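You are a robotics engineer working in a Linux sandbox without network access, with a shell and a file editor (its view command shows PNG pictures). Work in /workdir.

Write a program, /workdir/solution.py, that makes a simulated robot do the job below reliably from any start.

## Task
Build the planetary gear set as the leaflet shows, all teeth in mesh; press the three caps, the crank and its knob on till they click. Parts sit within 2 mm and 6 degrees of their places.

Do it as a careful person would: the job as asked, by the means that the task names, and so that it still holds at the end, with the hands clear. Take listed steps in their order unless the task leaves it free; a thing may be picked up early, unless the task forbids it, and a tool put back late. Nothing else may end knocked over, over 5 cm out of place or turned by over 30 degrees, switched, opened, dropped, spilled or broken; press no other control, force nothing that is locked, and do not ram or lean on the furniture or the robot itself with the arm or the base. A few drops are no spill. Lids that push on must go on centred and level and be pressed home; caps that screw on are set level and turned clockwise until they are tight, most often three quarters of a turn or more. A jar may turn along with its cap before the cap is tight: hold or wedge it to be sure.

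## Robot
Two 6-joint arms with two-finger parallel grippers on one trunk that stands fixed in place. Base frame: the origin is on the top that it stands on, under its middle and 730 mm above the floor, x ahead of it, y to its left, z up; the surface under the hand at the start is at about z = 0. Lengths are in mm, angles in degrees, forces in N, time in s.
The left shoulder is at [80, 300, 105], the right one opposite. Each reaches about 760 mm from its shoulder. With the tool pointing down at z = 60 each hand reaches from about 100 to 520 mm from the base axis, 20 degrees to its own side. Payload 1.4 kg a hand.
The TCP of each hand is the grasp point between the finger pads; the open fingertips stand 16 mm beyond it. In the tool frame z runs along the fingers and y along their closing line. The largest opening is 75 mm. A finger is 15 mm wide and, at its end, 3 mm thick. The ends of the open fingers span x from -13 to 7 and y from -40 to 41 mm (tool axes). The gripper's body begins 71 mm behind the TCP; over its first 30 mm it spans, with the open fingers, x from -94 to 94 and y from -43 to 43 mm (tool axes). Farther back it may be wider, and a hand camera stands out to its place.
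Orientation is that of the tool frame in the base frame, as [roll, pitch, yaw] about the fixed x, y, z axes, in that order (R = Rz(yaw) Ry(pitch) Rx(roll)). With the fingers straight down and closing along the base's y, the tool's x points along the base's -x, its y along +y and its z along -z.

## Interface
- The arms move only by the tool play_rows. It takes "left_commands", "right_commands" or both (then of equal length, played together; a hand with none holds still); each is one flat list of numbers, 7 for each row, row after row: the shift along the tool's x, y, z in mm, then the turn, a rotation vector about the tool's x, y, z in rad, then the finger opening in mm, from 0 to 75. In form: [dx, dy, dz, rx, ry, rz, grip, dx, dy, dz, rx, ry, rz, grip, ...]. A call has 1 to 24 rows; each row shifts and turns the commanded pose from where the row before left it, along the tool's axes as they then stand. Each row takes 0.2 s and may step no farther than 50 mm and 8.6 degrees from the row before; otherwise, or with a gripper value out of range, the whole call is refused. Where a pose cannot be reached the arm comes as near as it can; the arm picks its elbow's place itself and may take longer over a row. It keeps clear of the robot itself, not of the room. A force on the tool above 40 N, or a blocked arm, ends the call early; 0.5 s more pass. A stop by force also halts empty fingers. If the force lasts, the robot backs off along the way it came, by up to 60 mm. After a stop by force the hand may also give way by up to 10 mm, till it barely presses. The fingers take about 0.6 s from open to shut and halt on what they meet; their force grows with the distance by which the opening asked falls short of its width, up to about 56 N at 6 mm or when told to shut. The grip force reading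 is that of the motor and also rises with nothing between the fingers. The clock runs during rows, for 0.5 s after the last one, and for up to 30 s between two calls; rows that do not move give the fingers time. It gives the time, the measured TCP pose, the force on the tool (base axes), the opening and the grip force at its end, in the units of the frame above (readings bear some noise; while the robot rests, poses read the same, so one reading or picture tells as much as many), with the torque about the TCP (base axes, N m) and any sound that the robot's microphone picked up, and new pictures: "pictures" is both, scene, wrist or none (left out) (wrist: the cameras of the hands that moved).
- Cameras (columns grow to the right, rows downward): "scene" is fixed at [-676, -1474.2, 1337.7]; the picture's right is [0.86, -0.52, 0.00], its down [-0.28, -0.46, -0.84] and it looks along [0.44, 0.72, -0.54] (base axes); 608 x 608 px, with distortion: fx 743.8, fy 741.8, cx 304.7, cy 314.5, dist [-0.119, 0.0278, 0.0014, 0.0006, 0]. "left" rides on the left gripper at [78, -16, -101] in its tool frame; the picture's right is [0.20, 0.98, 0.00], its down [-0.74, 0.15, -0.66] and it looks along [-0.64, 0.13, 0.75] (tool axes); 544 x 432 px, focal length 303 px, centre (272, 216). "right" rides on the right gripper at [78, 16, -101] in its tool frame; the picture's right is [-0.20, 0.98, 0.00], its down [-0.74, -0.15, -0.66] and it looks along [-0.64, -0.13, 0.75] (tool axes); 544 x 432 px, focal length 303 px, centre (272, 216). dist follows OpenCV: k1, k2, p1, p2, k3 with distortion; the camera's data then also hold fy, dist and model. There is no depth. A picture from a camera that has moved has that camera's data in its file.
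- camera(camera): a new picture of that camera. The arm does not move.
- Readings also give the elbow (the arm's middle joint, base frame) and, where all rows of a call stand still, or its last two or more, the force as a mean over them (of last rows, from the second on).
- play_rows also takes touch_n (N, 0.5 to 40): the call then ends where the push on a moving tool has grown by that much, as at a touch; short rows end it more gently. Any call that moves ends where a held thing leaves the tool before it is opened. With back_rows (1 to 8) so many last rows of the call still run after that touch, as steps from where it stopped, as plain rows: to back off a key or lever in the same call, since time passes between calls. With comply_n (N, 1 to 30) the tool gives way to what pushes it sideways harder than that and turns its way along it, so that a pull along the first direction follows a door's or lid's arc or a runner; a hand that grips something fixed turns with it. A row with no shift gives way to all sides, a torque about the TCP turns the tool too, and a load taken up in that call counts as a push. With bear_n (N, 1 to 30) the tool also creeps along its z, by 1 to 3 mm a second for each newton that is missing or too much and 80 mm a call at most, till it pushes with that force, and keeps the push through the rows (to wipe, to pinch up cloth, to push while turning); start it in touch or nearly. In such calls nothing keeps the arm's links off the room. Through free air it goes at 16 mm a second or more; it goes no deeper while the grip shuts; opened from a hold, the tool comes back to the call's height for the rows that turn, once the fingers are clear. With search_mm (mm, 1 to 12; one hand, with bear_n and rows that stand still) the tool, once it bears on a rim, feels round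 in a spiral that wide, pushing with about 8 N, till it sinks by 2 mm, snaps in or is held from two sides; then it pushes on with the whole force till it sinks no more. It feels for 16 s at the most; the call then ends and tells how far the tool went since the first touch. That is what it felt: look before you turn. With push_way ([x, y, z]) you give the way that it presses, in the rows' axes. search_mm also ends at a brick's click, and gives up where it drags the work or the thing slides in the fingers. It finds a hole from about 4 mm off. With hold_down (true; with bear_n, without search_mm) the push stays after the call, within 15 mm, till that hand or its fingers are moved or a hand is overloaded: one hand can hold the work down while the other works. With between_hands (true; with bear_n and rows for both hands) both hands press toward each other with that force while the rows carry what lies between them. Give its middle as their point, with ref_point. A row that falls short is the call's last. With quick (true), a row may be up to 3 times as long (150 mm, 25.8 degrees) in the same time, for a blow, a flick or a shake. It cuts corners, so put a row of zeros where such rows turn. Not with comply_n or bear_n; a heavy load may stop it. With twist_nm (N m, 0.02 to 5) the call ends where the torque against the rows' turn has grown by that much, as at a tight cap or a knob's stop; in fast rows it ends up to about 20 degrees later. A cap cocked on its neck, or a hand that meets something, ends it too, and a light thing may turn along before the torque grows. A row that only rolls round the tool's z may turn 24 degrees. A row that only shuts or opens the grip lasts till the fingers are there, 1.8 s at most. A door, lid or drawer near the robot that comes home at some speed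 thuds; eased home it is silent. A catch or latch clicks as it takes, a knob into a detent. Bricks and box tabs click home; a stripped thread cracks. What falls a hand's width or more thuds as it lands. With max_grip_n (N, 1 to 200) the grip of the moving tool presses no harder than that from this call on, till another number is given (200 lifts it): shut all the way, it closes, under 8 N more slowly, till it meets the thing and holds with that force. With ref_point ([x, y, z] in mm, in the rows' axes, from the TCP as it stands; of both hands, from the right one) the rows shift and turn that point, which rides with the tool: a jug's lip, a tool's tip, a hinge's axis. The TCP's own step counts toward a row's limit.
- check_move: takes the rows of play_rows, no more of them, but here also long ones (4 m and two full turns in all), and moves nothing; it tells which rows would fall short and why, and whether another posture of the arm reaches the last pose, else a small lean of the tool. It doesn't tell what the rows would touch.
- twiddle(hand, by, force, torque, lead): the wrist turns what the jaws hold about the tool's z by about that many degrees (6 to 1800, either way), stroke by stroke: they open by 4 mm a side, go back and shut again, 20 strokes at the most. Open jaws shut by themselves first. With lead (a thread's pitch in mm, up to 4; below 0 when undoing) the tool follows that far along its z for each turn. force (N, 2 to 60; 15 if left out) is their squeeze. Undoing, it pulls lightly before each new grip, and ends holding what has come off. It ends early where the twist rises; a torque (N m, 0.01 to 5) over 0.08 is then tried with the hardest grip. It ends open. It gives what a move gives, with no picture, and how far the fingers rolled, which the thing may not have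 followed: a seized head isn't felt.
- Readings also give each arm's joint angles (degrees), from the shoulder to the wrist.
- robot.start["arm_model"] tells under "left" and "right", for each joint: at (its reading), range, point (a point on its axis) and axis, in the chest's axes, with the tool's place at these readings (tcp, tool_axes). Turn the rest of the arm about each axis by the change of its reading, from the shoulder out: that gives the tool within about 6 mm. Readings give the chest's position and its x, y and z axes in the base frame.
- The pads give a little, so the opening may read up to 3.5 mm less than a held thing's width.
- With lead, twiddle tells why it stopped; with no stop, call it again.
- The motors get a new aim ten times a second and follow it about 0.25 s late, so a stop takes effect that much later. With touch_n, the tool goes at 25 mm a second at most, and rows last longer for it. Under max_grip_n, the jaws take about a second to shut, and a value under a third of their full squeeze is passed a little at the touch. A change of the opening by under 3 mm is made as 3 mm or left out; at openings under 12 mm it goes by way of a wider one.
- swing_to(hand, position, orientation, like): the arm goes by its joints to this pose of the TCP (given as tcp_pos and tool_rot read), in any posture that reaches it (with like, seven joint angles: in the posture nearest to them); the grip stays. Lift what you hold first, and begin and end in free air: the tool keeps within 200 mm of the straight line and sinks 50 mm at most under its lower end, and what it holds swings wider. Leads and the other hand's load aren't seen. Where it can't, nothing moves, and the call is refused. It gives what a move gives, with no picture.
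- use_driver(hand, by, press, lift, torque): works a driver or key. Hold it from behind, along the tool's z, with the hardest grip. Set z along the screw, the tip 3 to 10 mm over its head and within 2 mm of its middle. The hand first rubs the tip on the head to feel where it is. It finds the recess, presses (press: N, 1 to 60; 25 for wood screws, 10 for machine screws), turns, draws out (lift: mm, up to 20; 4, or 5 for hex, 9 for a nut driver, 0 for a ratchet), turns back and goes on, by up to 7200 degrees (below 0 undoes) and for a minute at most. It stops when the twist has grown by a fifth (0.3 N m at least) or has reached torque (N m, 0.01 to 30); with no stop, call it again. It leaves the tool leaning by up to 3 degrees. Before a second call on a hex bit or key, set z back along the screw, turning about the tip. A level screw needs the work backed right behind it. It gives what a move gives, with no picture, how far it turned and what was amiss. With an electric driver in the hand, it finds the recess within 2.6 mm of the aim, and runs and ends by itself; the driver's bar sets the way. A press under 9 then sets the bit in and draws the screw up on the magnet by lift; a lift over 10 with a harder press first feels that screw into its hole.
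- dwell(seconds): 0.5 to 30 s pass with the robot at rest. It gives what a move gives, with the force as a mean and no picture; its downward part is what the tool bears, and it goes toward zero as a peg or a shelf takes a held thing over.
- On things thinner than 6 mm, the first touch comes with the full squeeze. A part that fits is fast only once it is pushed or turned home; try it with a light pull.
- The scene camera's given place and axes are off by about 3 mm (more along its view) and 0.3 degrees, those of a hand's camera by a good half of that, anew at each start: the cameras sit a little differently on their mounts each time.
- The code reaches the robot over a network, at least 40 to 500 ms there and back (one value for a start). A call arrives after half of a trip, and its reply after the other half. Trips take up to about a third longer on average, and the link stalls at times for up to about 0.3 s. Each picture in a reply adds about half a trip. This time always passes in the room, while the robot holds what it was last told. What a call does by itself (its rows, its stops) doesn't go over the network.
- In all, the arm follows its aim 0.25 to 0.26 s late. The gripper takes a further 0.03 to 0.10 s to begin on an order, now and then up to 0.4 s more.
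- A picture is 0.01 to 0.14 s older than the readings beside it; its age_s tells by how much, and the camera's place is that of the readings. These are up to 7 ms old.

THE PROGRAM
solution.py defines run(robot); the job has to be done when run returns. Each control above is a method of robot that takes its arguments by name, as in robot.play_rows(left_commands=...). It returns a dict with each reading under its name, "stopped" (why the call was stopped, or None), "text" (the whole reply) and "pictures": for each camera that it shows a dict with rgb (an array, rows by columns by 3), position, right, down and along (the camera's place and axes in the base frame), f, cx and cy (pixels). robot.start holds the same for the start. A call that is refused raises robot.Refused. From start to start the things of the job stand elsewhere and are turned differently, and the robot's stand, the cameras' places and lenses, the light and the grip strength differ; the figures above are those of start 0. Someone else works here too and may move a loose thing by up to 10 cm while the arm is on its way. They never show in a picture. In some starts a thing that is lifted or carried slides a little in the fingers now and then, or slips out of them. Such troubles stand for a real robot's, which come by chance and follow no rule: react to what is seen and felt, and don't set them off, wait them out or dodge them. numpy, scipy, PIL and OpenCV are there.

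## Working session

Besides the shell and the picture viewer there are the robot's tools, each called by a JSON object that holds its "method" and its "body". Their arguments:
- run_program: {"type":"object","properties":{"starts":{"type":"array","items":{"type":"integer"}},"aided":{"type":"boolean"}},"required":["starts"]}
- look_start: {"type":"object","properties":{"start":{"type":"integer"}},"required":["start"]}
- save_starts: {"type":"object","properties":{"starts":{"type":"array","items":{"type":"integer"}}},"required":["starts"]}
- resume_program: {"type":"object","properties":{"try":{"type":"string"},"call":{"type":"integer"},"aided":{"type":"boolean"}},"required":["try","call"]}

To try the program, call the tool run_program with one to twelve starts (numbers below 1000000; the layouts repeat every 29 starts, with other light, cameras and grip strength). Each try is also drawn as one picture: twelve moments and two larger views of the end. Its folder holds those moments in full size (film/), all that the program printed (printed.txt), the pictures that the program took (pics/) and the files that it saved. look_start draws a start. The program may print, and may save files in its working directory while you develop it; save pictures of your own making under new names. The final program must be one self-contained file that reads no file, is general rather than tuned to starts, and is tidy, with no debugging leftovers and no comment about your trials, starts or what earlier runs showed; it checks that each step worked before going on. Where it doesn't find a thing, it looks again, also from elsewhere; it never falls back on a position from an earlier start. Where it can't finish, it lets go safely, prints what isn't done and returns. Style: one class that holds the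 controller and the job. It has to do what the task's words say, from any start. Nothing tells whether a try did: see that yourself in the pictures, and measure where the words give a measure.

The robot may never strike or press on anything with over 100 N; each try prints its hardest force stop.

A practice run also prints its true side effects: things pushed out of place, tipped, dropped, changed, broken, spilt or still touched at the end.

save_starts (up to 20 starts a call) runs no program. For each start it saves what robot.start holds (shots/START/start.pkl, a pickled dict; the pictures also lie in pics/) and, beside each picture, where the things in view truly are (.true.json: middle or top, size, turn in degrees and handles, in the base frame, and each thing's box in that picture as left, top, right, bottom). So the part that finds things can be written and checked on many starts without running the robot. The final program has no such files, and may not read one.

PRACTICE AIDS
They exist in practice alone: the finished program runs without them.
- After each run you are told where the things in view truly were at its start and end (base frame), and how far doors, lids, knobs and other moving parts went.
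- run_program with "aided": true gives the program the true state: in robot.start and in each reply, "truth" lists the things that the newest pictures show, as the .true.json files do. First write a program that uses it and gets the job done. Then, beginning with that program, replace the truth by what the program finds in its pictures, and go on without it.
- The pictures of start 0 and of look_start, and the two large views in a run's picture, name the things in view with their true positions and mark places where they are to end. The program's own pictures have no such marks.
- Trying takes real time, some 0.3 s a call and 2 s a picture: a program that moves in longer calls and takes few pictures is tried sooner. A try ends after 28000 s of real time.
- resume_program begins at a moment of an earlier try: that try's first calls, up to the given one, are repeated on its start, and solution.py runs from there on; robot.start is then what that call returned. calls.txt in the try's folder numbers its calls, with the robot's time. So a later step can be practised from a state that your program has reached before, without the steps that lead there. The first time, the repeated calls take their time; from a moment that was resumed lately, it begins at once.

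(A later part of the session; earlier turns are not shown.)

View /workdir/v/a.png

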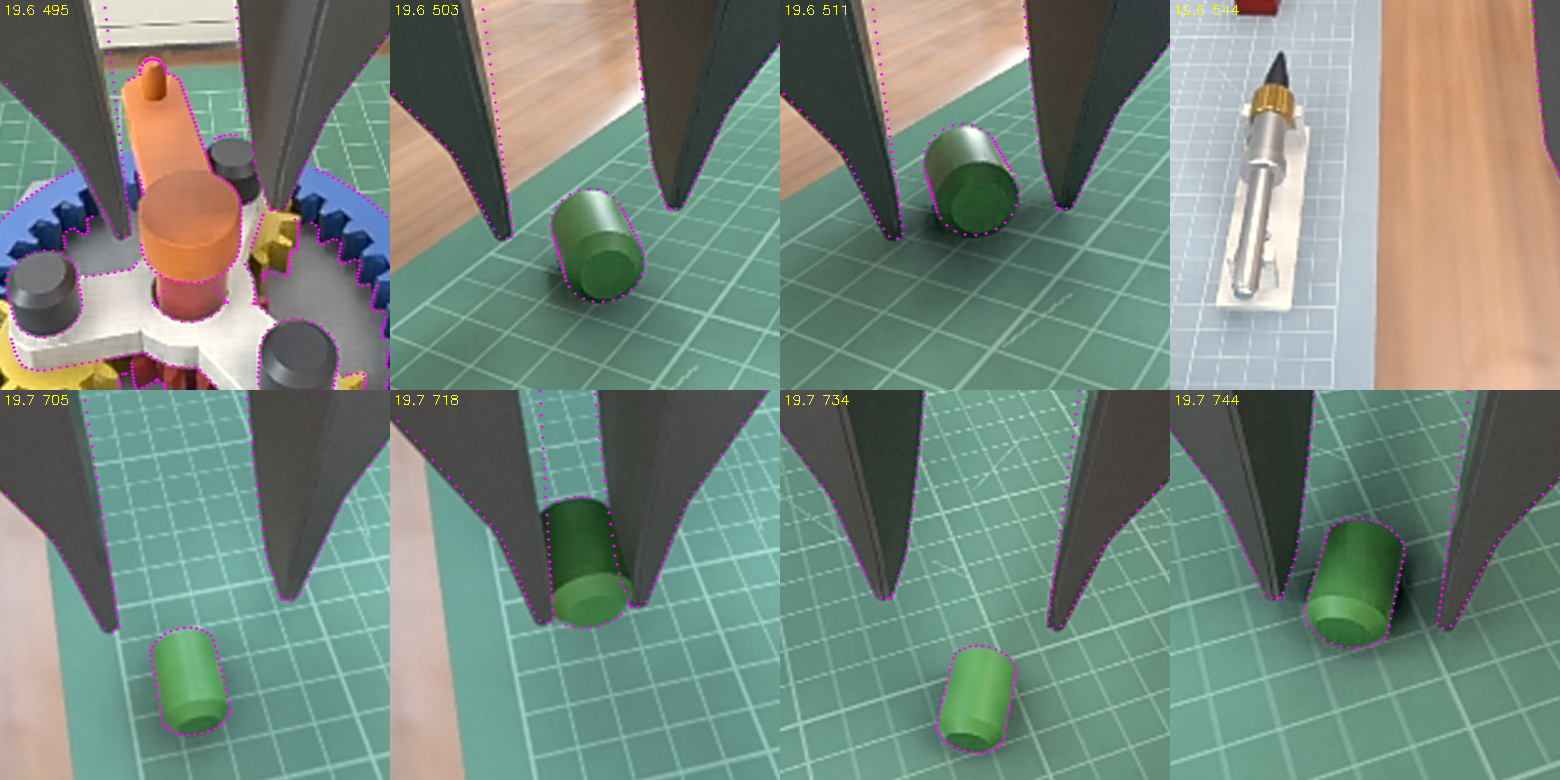

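```bash
cd /workdir && cat mk.sh && wc -l src/*.py && cat src/a_geo.py src/b_parts.py
```

```text
cd /workdir; cat src/a_geo.py src/b_parts.py src/c_vis.py src/d_arm.py src/e_job.py src/f_see.py src/g_do.py > clean.py
if [ "$1" = final ]; then cp clean.py solution.py; else cat clean.py wrap.py $1 > solution.py; fi; python -m py_compile solution.py
  145 src/a_geo.py
  160 src/b_parts.py
  358 src/c_vis.py
   83 src/d_arm.py
  278 src/e_job.py
  260 src/f_see.py
  364 src/g_do.py
 1648 total
"""Builds the planetary gear set of the leaflet with a two-armed robot.

The hand cameras find the parts, calibrate the arms and guide every pick and fit: the outline of a
solid model is matched to the edges in the picture. Poses are 4 x 4 matrices; mm, degrees and N.
"""
import math
from itertools import accumulate
from types import SimpleNamespace as Record

import cv2
import numpy as np
from scipy import ndimage
from scipy.spatial.transform import Rotation

# ---------------------------------------------------------------- poses


def turn(vector):
    """The rotation matrix of a rotation vector in degrees."""
    return cv2.Rodrigues(np.radians(np.asarray(vector, float)))[0]


def turn_vector(matrix):
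    return Rotation.from_matrix(matrix[:3, :3]).as_rotvec(degrees=True)


def pose(position=(0, 0, 0), rotation=None):
    matrix = np.eye(4)
    matrix[:3, 3] = position
    if rotation is not None:
        matrix[:3, :3] = rotation
    return matrix


def shift(x=0.0, y=0.0, z=0.0):
    return pose((x, y, z))


def spin(axis, degrees):
    """A turn about the x (0), y (1) or z (2) axis."""
    i, j = (axis + 1) % 3, (axis + 2) % 3
    cos, sin = math.cos(math.radians(degrees)), math.sin(math.radians(degrees))
    matrix = np.eye(4)
    matrix[i, i], matrix[i, j], matrix[j, i], matrix[j, j] = cos, -sin, sin, cos
    return matrix


def inverse(matrix):
    return pose(-matrix[:3, :3].T @ matrix[:3, 3], matrix[:3, :3].T)


def apply(matrix, points):
    return np.asarray(points) @ matrix[:3, :3].T + matrix[:3, 3]


def nudged(matrix, step):
    """The pose shifted by step[:3] and turned about its own origin by step[3:]."""
    return pose(matrix[:3, 3] + step[:3], turn(step[3:6]) @ matrix[:3, :3])


def offset(matrix, reference):
    """The step that nudges the reference pose into this one."""
    return np.r_[matrix[:3, 3] - reference[:3, 3], turn_vector(matrix[:3, :3] @ reference[:3, :3].T)]


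def heading(matrix):
    return math.degrees(math.atan2(matrix[1, 0], matrix[0, 0]))


def tilt(matrix):
    return math.degrees(math.acos(np.clip(matrix[2, 2], -1, 1)))


def wrap(angle, period=360.0):
    return (angle + period / 2) % period - period / 2


def ramp(value, low, high):
    return np.clip((value - low) / (high - low), 0, 1)


def unit(vectors):
    return vectors / (np.linalg.norm(vectors, axis=-1, keepdims=True) + 1e-9)


def blurred(information, noise):
    """What is left of an information matrix when noise of this covariance is added."""
    return np.linalg.solve(np.eye(len(noise)) + information @ noise, information)


# ---------------------------------------------------------------- solids


def circle(radius, count=24, x=0.0, y=0.0, start=0.0):
    angles = np.radians(start + np.arange(count) * 360 / count)
    return np.c_[x + radius * np.cos(angles), y + radius * np.sin(angles)]


def box(x0, x1, y0, y1):
    return np.array([[x0, y0], [x1, y0], [x1, y1], [x0, y1]], float)


def repeated(outline, count):
    """An outline repeated all the way round the origin."""
    return np.vstack([np.asarray(outline) @ spin(2, k * 360 / count)[:2, :2].T for k in range(count)])


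def mirrored(half):
    """An outline from its half below the x axis."""
    half = np.asarray(half, float)
    return np.vstack([half, half[::-1] * [1, -1]])


def loft(*levels):
    """A body through (outline, z) levels, from the bottom up; outlines run anticlockwise."""
    return np.array([np.c_[outline, np.full(len(outline), z)] for outline, z in levels])


def lathe(*levels, x=0.0, y=0.0):
    return loft(*[(circle(radius, 24, x, y), z) for radius, z in levels])


def solid(*bodies, spacing=1.5):
    """Faces and edge samples of a solid. A body is a loft, or a list of a loft and its holes."""
    quads, facing, lids, edges = [], [], [], []
    for body in bodies:
        walls = [body] if isinstance(body, np.ndarray) else [body[0]] + [hole[:, ::-1] for hole in body[1:]]
        lids += [[wall[end] for wall in walls] for end in (0, -1)]
        for wall in walls:
            beside = np.roll(wall, -1, axis=1)
            normals = unit(np.cross(beside[1:] - wall[:-1], wall[1:] - beside[:-1]))
            quads.append(np.stack([wall[:-1], beside[:-1], beside[1:], wall[1:]], 2).reshape(-1, 4, 3))
            facing.append(normals.reshape(-1, 3))
            up = np.broadcast_to([0, 0, 1.0], normals[:1].shape)
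            stack = np.concatenate([-up, normals, up])
            edges.append(np.stack([wall, beside, stack[:-1], stack[1:]], 2).reshape(-1, 4, 3))
            edges.append(np.stack([wall[:-1], wall[1:], normals, np.roll(normals, 1, axis=1)], 2).reshape(-1, 4, 3))
    edges = np.concatenate(edges)
    counts = np.maximum(1, np.round(np.linalg.norm(edges[:, 1] - edges[:, 0], axis=1) / spacing)).astype(int)
    share = np.concatenate([(np.arange(count) + 0.5) / count for count in counts])
    start, end, left, right = np.repeat(edges, counts, axis=0).transpose(1, 0, 2)
    return Record(quads=np.concatenate(quads), facing=np.concatenate(facing), lids=lids,
                  points=start + share[:, None] * (end - start), along=unit(end - start), left=left, right=right)


# ---------------------------------------------------------------- the parts
# A part's origin is the middle of its foot, on its main axis; gears have a tooth along x.

PINS = circle(30, 3)
PLATE, GEAR_HEIGHT, CRANK_REACH, GRID_PITCH = 8.0, 10.5, 38.0, 10.0
DOWN = np.diag([-1.0, 1, -1, 1])


def tool_at(x, y, z, yaw, pitch):
    """A tool pose: the fingers point down, or ahead by the pitch; ahead is away from the hand's camera."""
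    return shift(x, y, z) @ spin(2, yaw) @ spin(1, -pitch) @ DOWN


def toothed(flank, count):
    """A gear's wall; its teeth have this flank and are thinned toward both faces."""
    levels = ((0.65, 0), (1, 1), (1, GEAR_HEIGHT - 1), (0.65, GEAR_HEIGHT))
    return loft(*[(repeated(mirrored(np.array(flank) * [1, width]), count), z) for width, z in levels])


def prism(outline, height):
    return loft((outline, 0), (outline, height))


def square(half):
    return box(-half, half, -half, half)


def discs(places, radius, top):
    """Upright posts that fill a part: x, y, the radius of the hollow's middle, half the width, the top."""
    return [(x, y, 0, radius, top) for x, y in places]


def grips(copies, centres, yaws, pitches, depths):
    """The tool poses that hold a part, as an array of symmetric copies by variants."""
    variants = [tool_at(*centre, yaw, pitch) @ shift((15 - depth) / 3, 0, -depth)
                for centre in centres for yaw in yaws for pitch in pitches for depth in depths]
    return np.array([spin(2, 360 * k / copies) @ np.array(variants) for k in range(copies)])


def thumbs(opening, *spots):
    """An opening, and the tool poses that set the lowest corner of the fingertips on one of these spots."""
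    return opening, np.array([[tool_at(*spot, yaw, pitch) @ shift(-4.5 * np.sign(pitch), 0, -15)
                               for yaw in range(0, 360, 15) for pitch in (-25, -15, -8, 8, 15, 25, 35)]
                              for spot in spots])


def lying(radius, length):
    return shift(-length / 2, 0, radius) @ spin(1, 90)


def kind_of_part(name, colour, bodies, period, posts, twins=(), detail=(), rests=(np.eye(4),), **handling):
    """What is known of a kind of part.

    period is the turn after which its outline repeats (0: round). twins are poses that have the same
    outline and differ only in the detail. rests are the ways it can lie on the table. Of the handling,
    width is what the fingers hold; entry and release are the heights over its seat at which it starts
    to fit and at which it is let go; a part that clicks is pressed home.
    """
    shape = solid(*bodies)
    return Record(name=name, colour=colour, shape=shape, period=period, posts=np.array(posts, float),
                  twins=[np.eye(4), *twins], detail=solid(*detail, spacing=0.7) if detail else None, rests=rests,
                  middle=(shape.points.min(axis=0) + shape.points.max(axis=0)) / 2 * ([0, 0, 1] if period < 360 else 1),
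                  **handling)


def make_kinds():
    leans = range(-30, 51, 5)
    teeth = toothed([(12.5, -2.15), (15, -1.7), (17, -0.75)], 12)
    pins = [lathe((3.5, PLATE), (3.5, 33.5), (2.1, 36), x=x, y=y) for x, y in PINS]
    lugs = [loft(*[(box(inner, 61, -4, 4) @ spin(2, angle)[:2, :2].T, z) for inner, z in ((56.6, PLATE), (58.6, 13))])
            for angle in range(0, 360, 60)]
    key = loft((square(4), 33.5), (square(4), 39), (square(2.8), 41))
    spoke = mirrored([(11.3, -8), (33, -8), (36.5, -6.3), (38, -2.8)])
    spider = repeated(np.vstack([spoke, circle(13.9, 24)[3:6]]), 3)
    bores = [lathe((8.1, 0), (8.1, 7.6))] + [lathe((3.8, 0), (3.8, 7.6), x=x, y=y) for x, y in PINS]
    lever = mirrored([(0, -7), (42, -7), (45, -5.6), (46.2, -2.8)])
    return (
        kind_of_part("base", "grey", [prism(circle(70, 6), PLATE), *pins, *lugs], 60,
                     discs([(0, 0)], 68, PLATE) + discs(PINS, 3.5, 36) + discs([(0, 0)], 3.5, 28)
                     + discs(circle(58.8, 6), 4.5, 13), twins=[spin(2, 60)], detail=pins),
        kind_of_part("ring gear", "blue",
                     [[prism(circle(56, 72), GEAR_HEIGHT), toothed([(47.6, -2.1), (43.4, -0.95)], 36)]], 10,
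                     [(0, 0, 49.7, 6.3, GEAR_HEIGHT)], width=12.8, entry=5, release=0.3, clicks=False,
                     thumbs=thumbs(0, (51.5, 0, GEAR_HEIGHT)),
                     grips=spin(2, 5) @ grips(36, [(49.6, 0, 7)], (90, -90), leans, (11,))),
        kind_of_part("planet gear", "yellow",
                     [[teeth, lathe((3.75, 0), (3.75, GEAR_HEIGHT))],
                      [lathe((7, 10), (7, 12)), lathe((3.75, 10), (3.75, 12))]], 30,
                     discs([(0, 0)], 17, GEAR_HEIGHT) + discs([(0, 0)], 7, 12), width=33.2, entry=28, release=7.5,
                     clicks=False, thumbs=thumbs(17, (0, 0, GEAR_HEIGHT)), grips=grips(12, [(0, 0, 7.5)], (15,), leans, (12,))),
        kind_of_part("sun gear", "red", [teeth, lathe((7.3, 10), (7.3, 32.8), (6.6, 33.5)), key], 30,
                     discs([(0, 0)], 17, GEAR_HEIGHT) + discs([(0, 0)], 7.3, 33.5) + discs([(0, 0)], 5.6, 41),
                     twins=[spin(2, 30), spin(2, 60)], detail=[key], width=14.6, entry=20, release=0.5, clicks=False,
                     thumbs=thumbs(0, (0, 0, 41)), grips=grips(12, [(0, 0, 25)], (0, 15), leans, (7,))),
        kind_of_part("planet carrier", "white", [[prism(spider, 7.6), *bores]], 120,
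                     discs([(0, 0)], 13.9, 7.6) + discs(np.vstack([PINS, PINS * 0.65]), 8, 7.6), width=16, entry=21.5,
                     release=1, clicks=False, thumbs=thumbs(20, (0, 0, 7.6)),
                     grips=grips(3, [(24, 0, 5.2), (29, 0, 5.2)], (0, 180), leans, (12,))),
        kind_of_part("pin cap", "black", [lathe((6.5, 0), (7, 0.5), (7, 10.2), (5.3, 11.9))], 0,
                     discs([(0, 0)], 7, 12), width=14, entry=6.3, release=0, clicks=True,
                     thumbs=thumbs(0, (0, 0, 11.9)), grips=grips(24, [(0, 0, 7.5)], (0,), leans, (10.5,))),
        kind_of_part("crank", "orange",
                     [lathe((10, 0), (10, 10.8), (9.4, 11.4)), prism(lever, 9),
                      lathe((2.9, 9), (2.9, 16.3), (1.9, 18), x=CRANK_REACH)], 360,
                     discs([(0, 0)], 10, 11.4) + discs([(x, 0) for x in (12, 21, 30, 39)], 7, 9)
                     + discs([(CRANK_REACH, 0)], 3, 18), width=20, entry=7.5, release=0, clicks=True,
                     thumbs=thumbs(0, (0, 0, 11.4)), grips=grips(1, [(0, 0, 7)], (-10, 0, 10, 170, 180, 190), leans, (11,))),
        kind_of_part("crank knob", "green", [lathe((6.1, 0), (7.5, 1.4), (7.5, 18.6), (6.1, 20))], 0,
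                     discs([(0, 0)], 7.5, 20), twins=[shift(z=20) @ spin(1, 180)],
                     detail=[lathe((6.9, 0), (7.5, 0.6), (7.5, 17.7), (5.2, 20))], rests=(lying(7.5, 20), np.eye(4)),
                     width=15, entry=9, release=0, clicks=True,
                     thumbs=thumbs(0, (0, 0, 20)), grips=grips(24, [(0, 0, 12)], (0,), range(-90, 91, 5), (11,))))


BASE, RING, PLANET, SUN, CARRIER, CAP, CRANK, KNOB = KINDS = make_kinds()
STEPS = [RING, PLANET, PLANET, PLANET, SUN, CARRIER, CAP, CAP, CAP, CRANK, KNOB]


def posts_of(kind, place):
    """The posts that fill a part at this pose; one that is not upright gets a row along its axis."""
    if tilt(place) < 10:
        posts = kind.posts.copy()
        posts[:, :2] = apply(place, posts[:, :3] * [1, 1, 0])[:, :2]
        return posts + [0, 0, 0, 0, place[2, 3]]
    radius = np.hypot(*(kind.shape.points - kind.middle)[:, :2].T).max()
    axis = apply(place, kind.middle + np.outer([-0.5, 0, 0.5], [0, 0, kind.middle[2]]))
    return np.array(discs(axis[:, :2], radius, apply(place, kind.shape.points)[:, 2].max()))


def nearest_copy(kind, place, reference, twins=False):
    """Of the poses that look the same as this one, the one that is turned least from the reference."""
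    period = kind.period * (1 if twins or not kind.period else len(kind.twins))
    options = []
    for twin in kind.twins if twins and not kind.period else [np.eye(4)]:
        between = inverse(place @ twin) @ reference
        angle = math.degrees(math.atan2(between[1, 0] - between[0, 1], between[0, 0] + between[1, 1]))
        options.append(place @ twin @ spin(2, angle - wrap(angle, period) if period else angle))
    return max(options, key=lambda option: np.trace(option[:3, :3].T @ reference[:3, :3]))


def at_rest(kind, place):
    """The nearest pose in which a part lies flat on the table."""
    axis = place[:3, 2]
    if abs(axis[2]) > 0.7:
        level = spin(2, heading(place)) @ spin(0, 180 * (axis[2] < 0))
    else:
        level = spin(2, math.degrees(math.atan2(axis[1], axis[0]))) @ spin(1, 90)
    x, y, _ = apply(place, kind.middle) - apply(level, kind.middle)
    return shift(x, y, -apply(level, kind.shape.points)[:, 2].min()) @ level


def copies(kind, place):
    """All poses in which a part does the same as in this one."""
    return np.array([place @ spin(2, 360 * k / len(kind.grips)) for k in range(len(kind.grips))])


def middle_of(part):
    return apply(part.pose, part.kind.middle)
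```

```bash
cd /workdir && cat src/c_vis.py src/d_arm.py
```

```text
# ---------------------------------------------------------------- pictures


def camera_pose(picture):
    left, _, right = np.linalg.svd(np.array([picture["right"], picture["down"], picture["along"]]).T)
    return pose(picture["position"], left @ right)


def develop(picture):
    """A view from a hand's picture. The gripper's grey rail gives the white balance."""
    rgb, focal = picture["rgb"], np.array([picture["f"], picture.get("fy", picture["f"])])
    centre = np.array([picture["cx"], picture["cy"]]) - 0.5
    if "dist" in picture:
        rgb = cv2.undistort(rgb, np.vstack([np.c_[np.diag(focal), centre], [0, 0, 1]]), np.array(picture["dist"]))
    white = np.median(rgb[398:428, 180:360].reshape(-1, 3), axis=0) + 1
    return Record(image=(rgb * (white.mean() / white)).astype(np.float32), grey=float(np.median(rgb[:200])) + 1,
                  maps={}, focal=focal, centre=centre)


def backdrop(view):
    """The picture with all small things taken out: the colour of the table around each pixel."""
    if "backdrop" not in view.maps:
        size = view.image.shape[1::-1]
        small = cv2.resize(view.image, None, fx=0.25, fy=0.25, interpolation=cv2.INTER_AREA)
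        hidden = cv2.resize(view.hidden, small.shape[1::-1], interpolation=cv2.INTER_AREA) > 0
        small = small[tuple(ndimage.distance_transform_edt(hidden, return_distances=False, return_indices=True))]
        window = 2 * int(np.clip(7.5 * view.focal[0] / view.pose[2, 3], 7, 18)) + 1
        view.maps["backdrop"] = cv2.resize(cv2.medianBlur(np.clip(small, 0, 255).astype(np.uint8), window),
                                           size).astype(np.float32)
    return view.maps["backdrop"]


def likeness(view, colour):
    """For each pixel, from 0 to 1, how much it looks like the named colour, also under glare."""
    if colour not in view.maps:
        image, table = cv2.GaussianBlur(view.image, (0, 0), 0.7), backdrop(view)
        red, green, blue = cv2.split(image)
        top = np.maximum(np.maximum(red, green), blue) + 8
        low = np.minimum(np.minimum(red, green), blue)
        light = (red + green + blue) / 3 / view.grey
        neutral = ramp(np.maximum(np.maximum(red - blue, (green - red) * 0.9), (blue - red) * 0.7) / top, 0.3, 0.1)

        def orange():
            warmth, behind = (shades @ np.float32([0.5, 0.5, -1]) for shades in (image, table))
            hue = (red - green) / np.maximum(red - blue, 5)
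            plain = ramp((red - blue) / top, 0.62, 0.78)
            standing_out = ramp((warmth - 1.15 * np.maximum(behind, 0)) / top, 0.02, 0.11)
            return (np.maximum(plain, standing_out * ramp((red - blue) / top, 0.25, 0.4))
                    * ramp(hue, 0.26, 0.38) * ramp(hue, 0.95, 0.85))

        def black():
            hue = table - table.mean(axis=2, keepdims=True)
            strength = np.linalg.norm(hue, axis=2) + 1e-3
            brightest = table.max(axis=2) + 8
            darkness = np.take_along_axis(image, table.argmax(axis=2)[..., None], 2)[..., 0] / brightest
            tinted = np.sum(image * hue, axis=2) / strength / top / (strength / brightest + 0.06)
            own = ramp((top - 8 - low) / (top + 12), 0.5, 0.35)
            return np.maximum(ramp(darkness, 0.88, 0.62) * ramp(tinted, 0.75, 0.35), ramp(light, 0.4, 0.2)) * own

        rules = {
            "yellow": lambda: ramp((np.minimum(red, green) - blue) / top, 0.26, 0.5),
            "red": lambda: ramp(np.minimum(red - 2 * green + blue, red - blue) / top, 0.25, 0.5),
            "blue": lambda: ramp((blue - np.maximum(green, red)) / top, 0.17, 0.36),
            "green": lambda: ramp((green - np.maximum(red, blue)) / top, 0.24, 0.42),
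            "orange": orange,
            "grey": lambda: neutral * ramp(light, 0.1, 0.25),
            "white": lambda: neutral * (0.6 * ramp(light, 0.35, 0.7) + 0.4 * ramp(light, 1.1, 1.7)),
            "black": black,
            "finger": lambda: ramp(light, 1.15, 0.55) * ramp((top - 8 - low) / (top + 12), 0.3, 0.14),
            "mat": lambda: ramp(np.minimum((green - red) / 2, green - blue) / top, 0.0, 0.1),
            "wood": lambda: ramp(np.minimum(red - green, red - blue) / top, 0.06, 0.16),
        }
        view.maps[colour] = rules[colour]().astype(np.float32)
    return view.maps[colour]


def pixels(view, points):
    """Where points, given in the camera's own axes, show in its picture."""
    return points[..., :2] / np.maximum(points[..., 2:], 5.0) * view.focal + view.centre


def project(view, points):
    return pixels(view, apply(inverse(view.pose), points))


def ground_point(view, pixel, height):
    """Where the line of sight through a pixel comes down to that height."""
    ray = view.pose[:3, :3] @ np.r_[(pixel - view.centre) / view.focal, 1]
    return view.pose[:3, 3] + ray * (height - view.pose[2, 3]) / min(ray[2], -0.02)


def sample(image, places, outside=0.0):
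    places = np.asarray(places, np.float32)
    if places.ndim == 2:
        return sample(image, places[:, None], outside)[:, 0]
    return cv2.remap(image, places[..., 0], places[..., 1], cv2.INTER_LINEAR, borderValue=outside)


def cover(view, shape, place):
    """The mask of the pixels that a solid covers."""
    mask = np.zeros(view.image.shape[:2], np.uint8)
    local = inverse(view.pose) @ place
    front = np.sum((inverse(local)[:3, 3] - shape.quads[:, 0]) * shape.facing, axis=1) > 0

    def corners(points):
        return np.round(np.clip(pixels(view, apply(local, points)), -2000, 2000) * 16).astype(np.int32)

    for quad in corners(shape.quads[front]):
        cv2.fillConvexPoly(mask, quad, 1, shift=4)
    for lid in shape.lids:
        cv2.fillPoly(mask, [corners(loop) for loop in lid], 1, shift=4)
    return mask


def grown(mask, size):
    return cv2.dilate(mask, np.ones((size, size), np.uint8)).astype(np.float32)


def outline(view, shape, place, hidden):
    """The visible outline of a solid: its points (own axes), their pixels and outward normals."""
    local = inverse(view.pose) @ place
    sight = inverse(local)[:3, 3] - shape.points
    rim = np.sum(sight * shape.left, axis=1) * np.sum(sight * shape.right, axis=1) < 0
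    points = shape.points[rim]
    spots = pixels(view, apply(local, points))
    along = unit(pixels(view, apply(local, points + 0.1 * shape.along[rim])) - spots)
    normals = np.c_[along[:, 1], -along[:, 0]]
    outward = pixels(view, apply(local, points + 0.1 * (shape.left + shape.right)[rim])) - spots
    normals *= np.where(np.sum(normals * outward, axis=1) < 0, -1, 1)[:, None]
    mask = cover(view, shape, place).astype(np.float32)
    keep = sample(mask, spots + 2.0 * normals) < 0.3
    for step in (-2.5, 2.5):
        keep &= sample(hidden, spots + step * normals, 1.0) < 0.1
    return points[keep], spots[keep], normals[keep]


def find_edges(view, colour, spots, normals, reach, hidden):
    """Along each normal: how far off the colour's edge lies, in pixels, and how far to trust that."""
    steps = np.arange(-reach - 1.5, reach + 1.6, 0.5)
    lines = spots[:, None] + steps[None, :, None] * normals[:, None]
    profile = sample(likeness(view, colour), lines)
    drop = (profile[:, :-6] - profile[:, 6:]) * (sample(hidden, lines[:, 3:-3], 1.0) < 0.1)
    steps = steps[3:-3]
    best = np.argmax(drop * (1 - 0.5 * (steps / reach) ** 2), axis=1)
    weights = np.maximum(drop, 0) * (np.abs(steps - steps[best, None]) <= 1.5)
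    found = weights @ steps / (weights.sum(axis=1) + 1e-6)
    return found, ramp(drop[np.arange(len(best)), best], 0.1, 0.4)


def refine_edges(view, spots, normals, found):
    """Moves each edge to where the pixels are half way between the colours on its two sides."""
    steps = np.linspace(-2.2, 2.2, 11)
    for _ in range(2):
        lines = spots[:, None] + (found[:, None] + steps)[..., None] * normals[:, None]
        shades = sample(view.image, lines)
        shades = shades - shades[:, -1:]
        span = shades[:, 0]
        span = span - 0.7 * span.mean(axis=1, keepdims=True)
        share = np.einsum("nsc,nc->ns", shades, span)
        share = np.clip(share / (share[:, :1] + 1e-6), -0.2, 1.2)
        found = found + np.clip((share.sum(axis=1) - 5.5) * 0.44, -0.8, 0.8)
    return found


def member(kind, hidden, seat=np.eye(4), play=(0.01, 0.01), home=None):
    """One solid of a group. It may stand off its home by the first play and be turned by the second."""
    return Record(kind=kind, hidden=hidden, seat=seat, play=np.array(play)[[0, 0, 1]],
                  home=seat[:2, 3] if home is None else home, twist=0.0, share=0.0, count=0)


def edge_equations(view, one, place, reach):
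    """How far off the picture's edges lie from a member's outline, and how its pose and play move them."""
    own = place @ one.seat
    points, spots, normals = outline(view, one.kind.shape, own, one.hidden)
    if len(points) < 6:
        return None
    found, trust = find_edges(view, one.kind.colour, spots, normals, reach, one.hidden)
    if reach <= 2:
        found = refine_edges(view, spots, normals, found)
    world, camera = apply(own, points), inverse(view.pose)
    local, pull = apply(camera, world), view.focal * normals
    gradient = np.c_[pull, -np.sum(pull * local[:, :2], axis=1) / local[:, 2]] / local[:, 2:] @ camera[:3, :3]
    whole = np.c_[gradient, np.radians(np.cross(world - place[:3, 3], gradient))]
    play = np.c_[gradient @ place[:3, :2], np.radians(np.cross(world - own[:3, 3], gradient)) @ own[:3, 2]]
    return whole, np.c_[play, np.ones(len(points))], found, trust


def match(view, members, place, slack, reaches=(6, 4, 2.5, 2, 2), axes=np.eye(3), expected=None):
    """Fits the pose of a group of solids to the edges in the picture.

    slack is the spread of the pose about the expected one: three shifts and three turns, along the
    given axes. Each member has four more unknowns: its play, and a blur that widens its outline.
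    The result holds the pose, the share of the outline that agrees with it, and what the picture
    alone tells of the pose: its information matrix and the pull that is left.
    """
    expected = place if expected is None else expected
    frame, size = np.kron(np.eye(2), axes), 6 + 4 * len(members)
    prior = np.diag(np.concatenate([np.zeros(6)] + [np.r_[one.play, 0.12] ** -2.0 for one in members]))
    bound = np.pad(frame @ np.diag(1 / np.square(slack)) @ frame.T, (0, size - 6))
    for reach in reaches:
        rows = []
        for index, one in enumerate(members):
            equations = edge_equations(view, one, place, reach)
            if equations is not None:
                whole, own, found, trust = equations
                rows.append(np.c_[whole, np.pad(own, ((0, 0), (4 * index, size - 10 - 4 * index))), found, trust,
                                  trust * min(1.0, 40 / len(found)), np.full(len(found), index)])
        if not rows:
            return None
        slopes, (found, trust, worth, owner) = np.vstack(rows)[:, :size], np.vstack(rows)[:, size:].T
        strayed = np.concatenate([offset(place, expected)] + [np.r_[one.seat[:2, 3] - one.home, one.twist, 0]
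                                                              for one in members])
        noise, step = max(0.3, reach / 7), np.zeros(size)
        for softness in (4, 3, 2, 1.5, 1.5):
            weights = worth / noise ** 2 / (1 + ((found - slopes @ step) / (softness * noise)) ** 2) ** 2
            normal, right = slopes.T * weights @ slopes + prior, slopes.T * weights @ found - prior @ strayed
            step = np.linalg.solve(normal + bound, right - bound @ strayed)
        place = nudged(place, step)
        for one, (x, y, twist, _) in zip(members, step[6:].reshape(-1, 4)):
            one.seat, one.twist = shift(x, y) @ one.seat @ spin(2, twist), one.twist + twist
    agrees = (np.abs(found - slopes @ step) < 1.0) & (trust > 0.3)
    for index, one in enumerate(members):
        one.count = int(agrees[owner == index].sum())
        one.share = one.count / max(1, np.sum(owner == index))
    left, carry = right - normal @ step, np.linalg.solve(normal[6:, 6:], normal[6:, :6]).T
    return Record(pose=place, share=agrees.mean(), count=int(agrees.sum()), pull=left[:6] - carry @ left[6:],
                  information=normal[:6, :6] - carry @ normal[6:, :6])


def match_grid(view, yaw):
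    """Fits the pose of the mat's printed grid, which tells the camera's height and lean very closely.

    The picture is laid flat and cut into tiles; in each, the lines must have the same phase.
    """
    brightness = np.log(view.image.sum(axis=2) + 20)
    mat = np.float32((likeness(view, "mat") > 0.5) & (view.hidden < 0.5))
    place = pose(ground_point(view, view.centre - [0, 30], 0)) @ spin(2, yaw)
    cells = np.moveaxis(np.indices((360, 360, 1)), 0, -1)[:, :, 0] - [180.0, 180, 0]

    def tiles(values):
        return values.reshape(18, 20, 18, 20, -1).mean(axis=(1, 3)).reshape(18 * 18, -1)

    for reach in (30, 90, 400):
        spots = project(view, apply(place, cells))
        mask, flat = cv2.erode(np.floor(sample(mat, spots)), np.ones((5, 5))), sample(brightness, spots)
        lines = mask * np.clip(flat - cv2.blur(flat * mask, (10, 10)) / (cv2.blur(mask, (10, 10)) + 1e-3), -0.15, 0.15)
        waves = tiles(lines[..., None] * np.exp(-2j * np.pi * cells[..., :2] / GRID_PITCH))
        tile, way = np.nonzero((tiles(mask) > 0.7) & (np.abs(waves) > 0.15 * np.sqrt(tiles(lines ** 2))))
        points, across = apply(place, tiles(cells)[tile]), place[:3, way].T
        rays = points - view.pose[:3, 3]
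        across = across - np.outer(np.sum(rays * across, axis=1) / (rays @ place[:3, 2]), place[:3, 2])
        slopes = np.c_[across, np.radians(np.cross(points - place[:3, 3], across))]
        paired = (np.linalg.norm(points[:, None] - points, axis=2) < reach) & (way[:, None] == way)
        one, other = np.nonzero(np.triu(paired, 1))
        if min(np.bincount(way, minlength=2)) < 12 or len(one) < 20:
            return None
        found = np.angle(waves[tile, way][other] / waves[tile, way][one]) * GRID_PITCH / (2 * np.pi)
        slopes, step = slopes[one] - slopes[other], np.zeros(6)
        noise = np.hypot(*np.linalg.norm(rays, axis=1)[[one, other]]) / 1200
        for softness in (20, 8, 4, 2, 2):
            weights = noise ** -2 / (1 + ((found - slopes @ step) / (softness * noise)) ** 2) ** 2
            normal = slopes.T * weights @ slopes * len(tile) / len(one) / 2
            step = np.linalg.solve(normal + np.diag([1, 1, 0.02, 0.5, 0.5, 0.05]),
                                   slopes.T * weights @ found * len(tile) / len(one) / 2)
        place = nudged(place, step)
    if np.mean(np.abs(found - slopes @ step) < 3 * noise) < 0.75:
        return None
    flat = np.diag([0, 0, 1, 1, 1, 1])
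    return Record(pose=place, information=flat @ normal @ flat)


def overlap(view, kind, place, hidden):
    """How well a part's mask and its colour coincide."""
    mask = cover(view, kind.shape, place)
    coloured, free = likeness(view, kind.colour) > 0.4, hidden < 0.5
    inside, around = (mask > 0) & free, (grown(mask, 9) > 0) & free
    return (inside & coloured).sum() / max(1, (inside | around & coloured).sum())


def on_table(view, kind, place):
    """How much of what surrounds a part in the picture is green mat or bare wood."""
    mask = cover(view, kind.shape, place)
    around = (grown(mask, 19) > grown(mask, 7)) & (view.hidden < 0.5)
    return np.maximum(likeness(view, "mat"), likeness(view, "wood"))[around].sum() / max(1, around.sum())


def shows(view, kind, place):
    """How much of a part would show in the picture."""
    return np.mean(sample(view.hidden, project(view, apply(place, kind.shape.points[::5])), 1.0) < 0.5)


def guesses(view, kind, blob):
    """The poses on the table that explain a blob best."""
    area = blob.sum()
    centre = np.array(cv2.mean(np.argwhere(blob)[:, None, ::-1].astype(np.float32))[:2])
    scored = []
    for rest in kind.rests:
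        middle = apply(rest, kind.middle)
        period = kind.period if tilt(rest) < 1 else 360
        for yaw in np.arange(0, period, min(15, period / 4)) if period else [0]:
            spot = ground_point(view, centre, middle[2])
            for _ in range(2):
                place = shift(*spot[:2]) @ spin(2, yaw) @ shift(*-middle[:2]) @ rest
                mask = cover(view, kind.shape, place) * (view.hidden < 0.5)
                moments = cv2.moments(mask)
                if not 0.45 < area / max(1, moments["m00"]) < 1.6:
                    break
                shown = np.array([moments["m10"], moments["m01"]]) / moments["m00"]
                spot = spot + ground_point(view, centre, middle[2]) - ground_point(view, shown, middle[2])
            else:
                common = np.count_nonzero(mask & blob)
                scored.append((common / (area + moments["m00"] - common), place))
    scored.sort(key=lambda pair: -pair[0])
    return [place for score, place in scored[:3] if score > max(0.4, scored[0][0] - 0.1)]


def best_match(view, kind, starts, slack, reaches=(10, 6, 4, 2.5, 2, 2)):
    """The best fit of a single part from several starting poses, or None if none is convincing."""
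    fits = []
    for start in starts:
        fit = match(view, [member(kind, view.hidden)], start, slack, reaches)
        if fit and fit.count >= 10 and fit.share > 0.55 and shows(view, kind, fit.pose) > 0.4:
            common = overlap(view, kind, fit.pose, view.hidden)
            fit.score = fit.share * common
            if common > 0.6:
                fits.append(fit)
            if fit.score > 0.8:
                break
    return max(fits, key=lambda fit: fit.score, default=None)


def detect(view, kind, slack):
    """Fits of all parts of a kind that lie on the table in this view."""
    mask = ((likeness(view, kind.colour) > 0.4) & (view.hidden < 0.5)).astype(np.uint8)
    count, labels, stats, centres = cv2.connectedComponentsWithStats(
        cv2.morphologyEx(mask, cv2.MORPH_OPEN, np.ones((3, 3), np.uint8)))
    size, fits = np.ptp(kind.shape.points, axis=0).max(), []
    for label in range(1, count):
        distance = np.linalg.norm(ground_point(view, centres[label], 5) - view.pose[:3, 3])
        span = stats[label, 2:4].max() * distance / view.focal[0]
        if stats[label, 4] >= 25 and distance < 620 and 0.5 < span / size < 2.6:
            fits.append(best_match(view, kind, guesses(view, kind, labels == label), slack))
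    return [fit for fit in fits if fit]


def twin_evidence(view, kind, place, hidden):
    """For each twin of a pose, how strongly the picture shows edges where its detail would have them."""
    scale = view.focal[0] / np.linalg.norm(place[:3, 3] - view.pose[:3, 3])
    evidence = []
    for twin in kind.twins:
        _, spots, normals = outline(view, kind.detail, place @ twin, hidden)
        if len(spots) < 15:
            return np.zeros(len(kind.twins))
        inner, outer = sample(view.image, spots - normals), sample(view.image, spots + normals)
        evidence.append(np.mean(np.sqrt(np.abs(inner - outer).sum(axis=1) / ((inner + outer).sum(axis=1) + 30))))
    return (evidence - np.mean(evidence)) * scale ** 2


# ---------------------------------------------------------------- the arms

SIDES = {"left": 1, "right": -1}
LOWEST = np.array([-148, -88, 24, -88, 2, -118.0])
HIGHEST = np.array([173, 118, 175, 88, 178, 118.0])
STIFFNESS = np.array([80, 80, 80, 10, 10, 10]) * 1000 * np.pi / 180  # N mm per degree
WRIST = np.array([-44, 0, -166.3])
# What the readings miss: six joint offsets, four joints' sag in degrees per N m, the shift and lean of the stand.
ERROR_SPREAD = np.array([1, 1, 1, 3, 3, 3, 0.1, 0.15, 0.6, 0.5, 1.5, 1.5, 1.5, 0.3, 1])
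# A finger's sections: z, back, front and thickness, in the tool's axes.
FINGER = np.array([(-71, -60, 9, 24), (-44.5, -47, 7.7, 19.3), (-13, -26.8, 7, 6.9), (8, -11.8, 6.8, 3.5),
                   (12.2, -7, 7.5, 2), (15, -4.7, 5.2, 1.7)])


def chain(side, joints):
    """The joints' places and axes, and the tool's pose."""
    links = [shift(60, 300 * side, 105) @ spin(2, -side * joints[0]), shift(20) @ spin(1, joints[1]),
             shift(z=264) @ spin(1, joints[2] - 90), shift(245, 0, 60) @ spin(1, joints[3] - 90),
             shift(z=-74) @ spin(0, side * (joints[4] - 90)), spin(2, side * joints[5])]
    frames = np.array(list(accumulate(links, np.matmul)))
    axes = frames[np.arange(6), :3, [2, 1, 1, 1, 0, 2]] * np.array([-side, 1, 1, 1, side, side])[:, None]
    return frames[:, :3, 3], axes, frames[5] @ pose(WRIST) @ DOWN


def joints_for(side, tools):
    """The joint angles for one tool pose or many; NaN where the arm is too short."""
    x, y, z = np.moveaxis(tools[..., :3, 3] + tools[..., :3, :3] @ WRIST - [60, 300 * side, 105], -1, 0)
    bearing = np.arctan2(y, x)
    cos, sin = np.cos(bearing)[..., None], np.sin(bearing)[..., None]
    link = tools[..., :3, :3] * [-1, 1, -1]
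    ahead, across = cos * link[..., 0, :] + sin * link[..., 1, :], cos * link[..., 1, :] - sin * link[..., 0, :]
    pitch = np.arctan2(ahead[..., 2], link[..., 2, 2])
    out, up = np.hypot(x, y) - 20 + 74 * np.sin(pitch), z + 74 * np.cos(pitch)
    forearm = math.hypot(245, 60)
    bend = (out ** 2 + up ** 2 - 264 ** 2 - forearm ** 2) / (2 * 264 * forearm)
    bend = np.arccos(np.where(np.abs(bend) <= 1, bend, np.nan))
    shoulder = np.arctan2(out, up) - np.arctan2(forearm * np.sin(bend), 264 + forearm * np.cos(bend))
    elbow = bend + math.atan2(60, 245)
    return np.degrees(np.stack([-side * bearing, shoulder, elbow, pitch + np.pi - shoulder - elbow,
                                np.pi / 2 - side * np.arcsin(np.clip(across[..., 2], -1, 1)),
                                side * np.arctan2(across[..., 0], across[..., 1])], -1))


def bending(side, joints):
    """How the first ten of an arm's errors turn its joints in this posture."""
    places, axes, tool = chain(side, joints)
    centres = np.vstack([(places[1:4] + places[2:5]) / 2, places[4], apply(tool, [-35, 0, -100])])
    weights = np.array([1.47, 0.98, 0.47, 0.4, 0.9])[:, None] * [0, 0, -9.81e-3]
    torques = [np.cross(centres[j - 1:] - places[j], weights[j - 1:]).sum(axis=0) @ axes[j] for j in range(1, 5)]
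    return np.c_[np.eye(6), np.eye(6)[:, 1:5] * torques]


def fingers(opening):
    return solid(*[loft(*[(box(back, front, *sorted([way * opening / 2, way * (opening / 2 + thick)])), z)
                          for z, back, front, thick in FINGER]) for way in (1, -1)], spacing=2)


def finger_balls(narrow, wide):
    """Balls (x, y, z, radius) on the skin of the room that the fingers take between two openings."""
    balls = []
    for z in (15.3, 12, 8, 2, -5, -13, -24, -36, -50):
        back, front, thick = (np.interp(z, FINGER[:, 0], FINGER[:, k]) for k in (1, 2, 3))
        balls += [(x, way * y, z, 0 if z > -10 else 2) for x in np.linspace(back, front, 3 if z > 10 else 4)
                  for y in (narrow / 2, wide / 2 + thick) for way in (1, -1)]
    return np.array(balls)


def body_balls(side):
    """Balls that fill the gripper's body, its camera and the wrist."""
    rail = [(x, y, -83, 13) for x in (-82, -45, -5) for y in (-45, 0, 45)]
    return np.array(rail + [(-44, 0, -115, 45), (-44, 0, -166, 48), (87, -18 * side, -112, 24),
                            (45, -10 * side, -115, 18)], float)


def distances(points, posts):
    """How far each point is from the nearest post; below zero inside one."""
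    x, y, z = np.moveaxis(points[..., None].astype(np.float32), -2, 0)
    posts = posts.astype(np.float32)
    beside = np.abs(np.hypot(x - posts[:, 0], y - posts[:, 1]) - posts[:, 2]) - posts[:, 3]
    above = z - posts[:, 4]
    return np.where(np.minimum(beside, above) > 0, np.hypot(beside, above), np.maximum(beside, above)).min(axis=-1)
```

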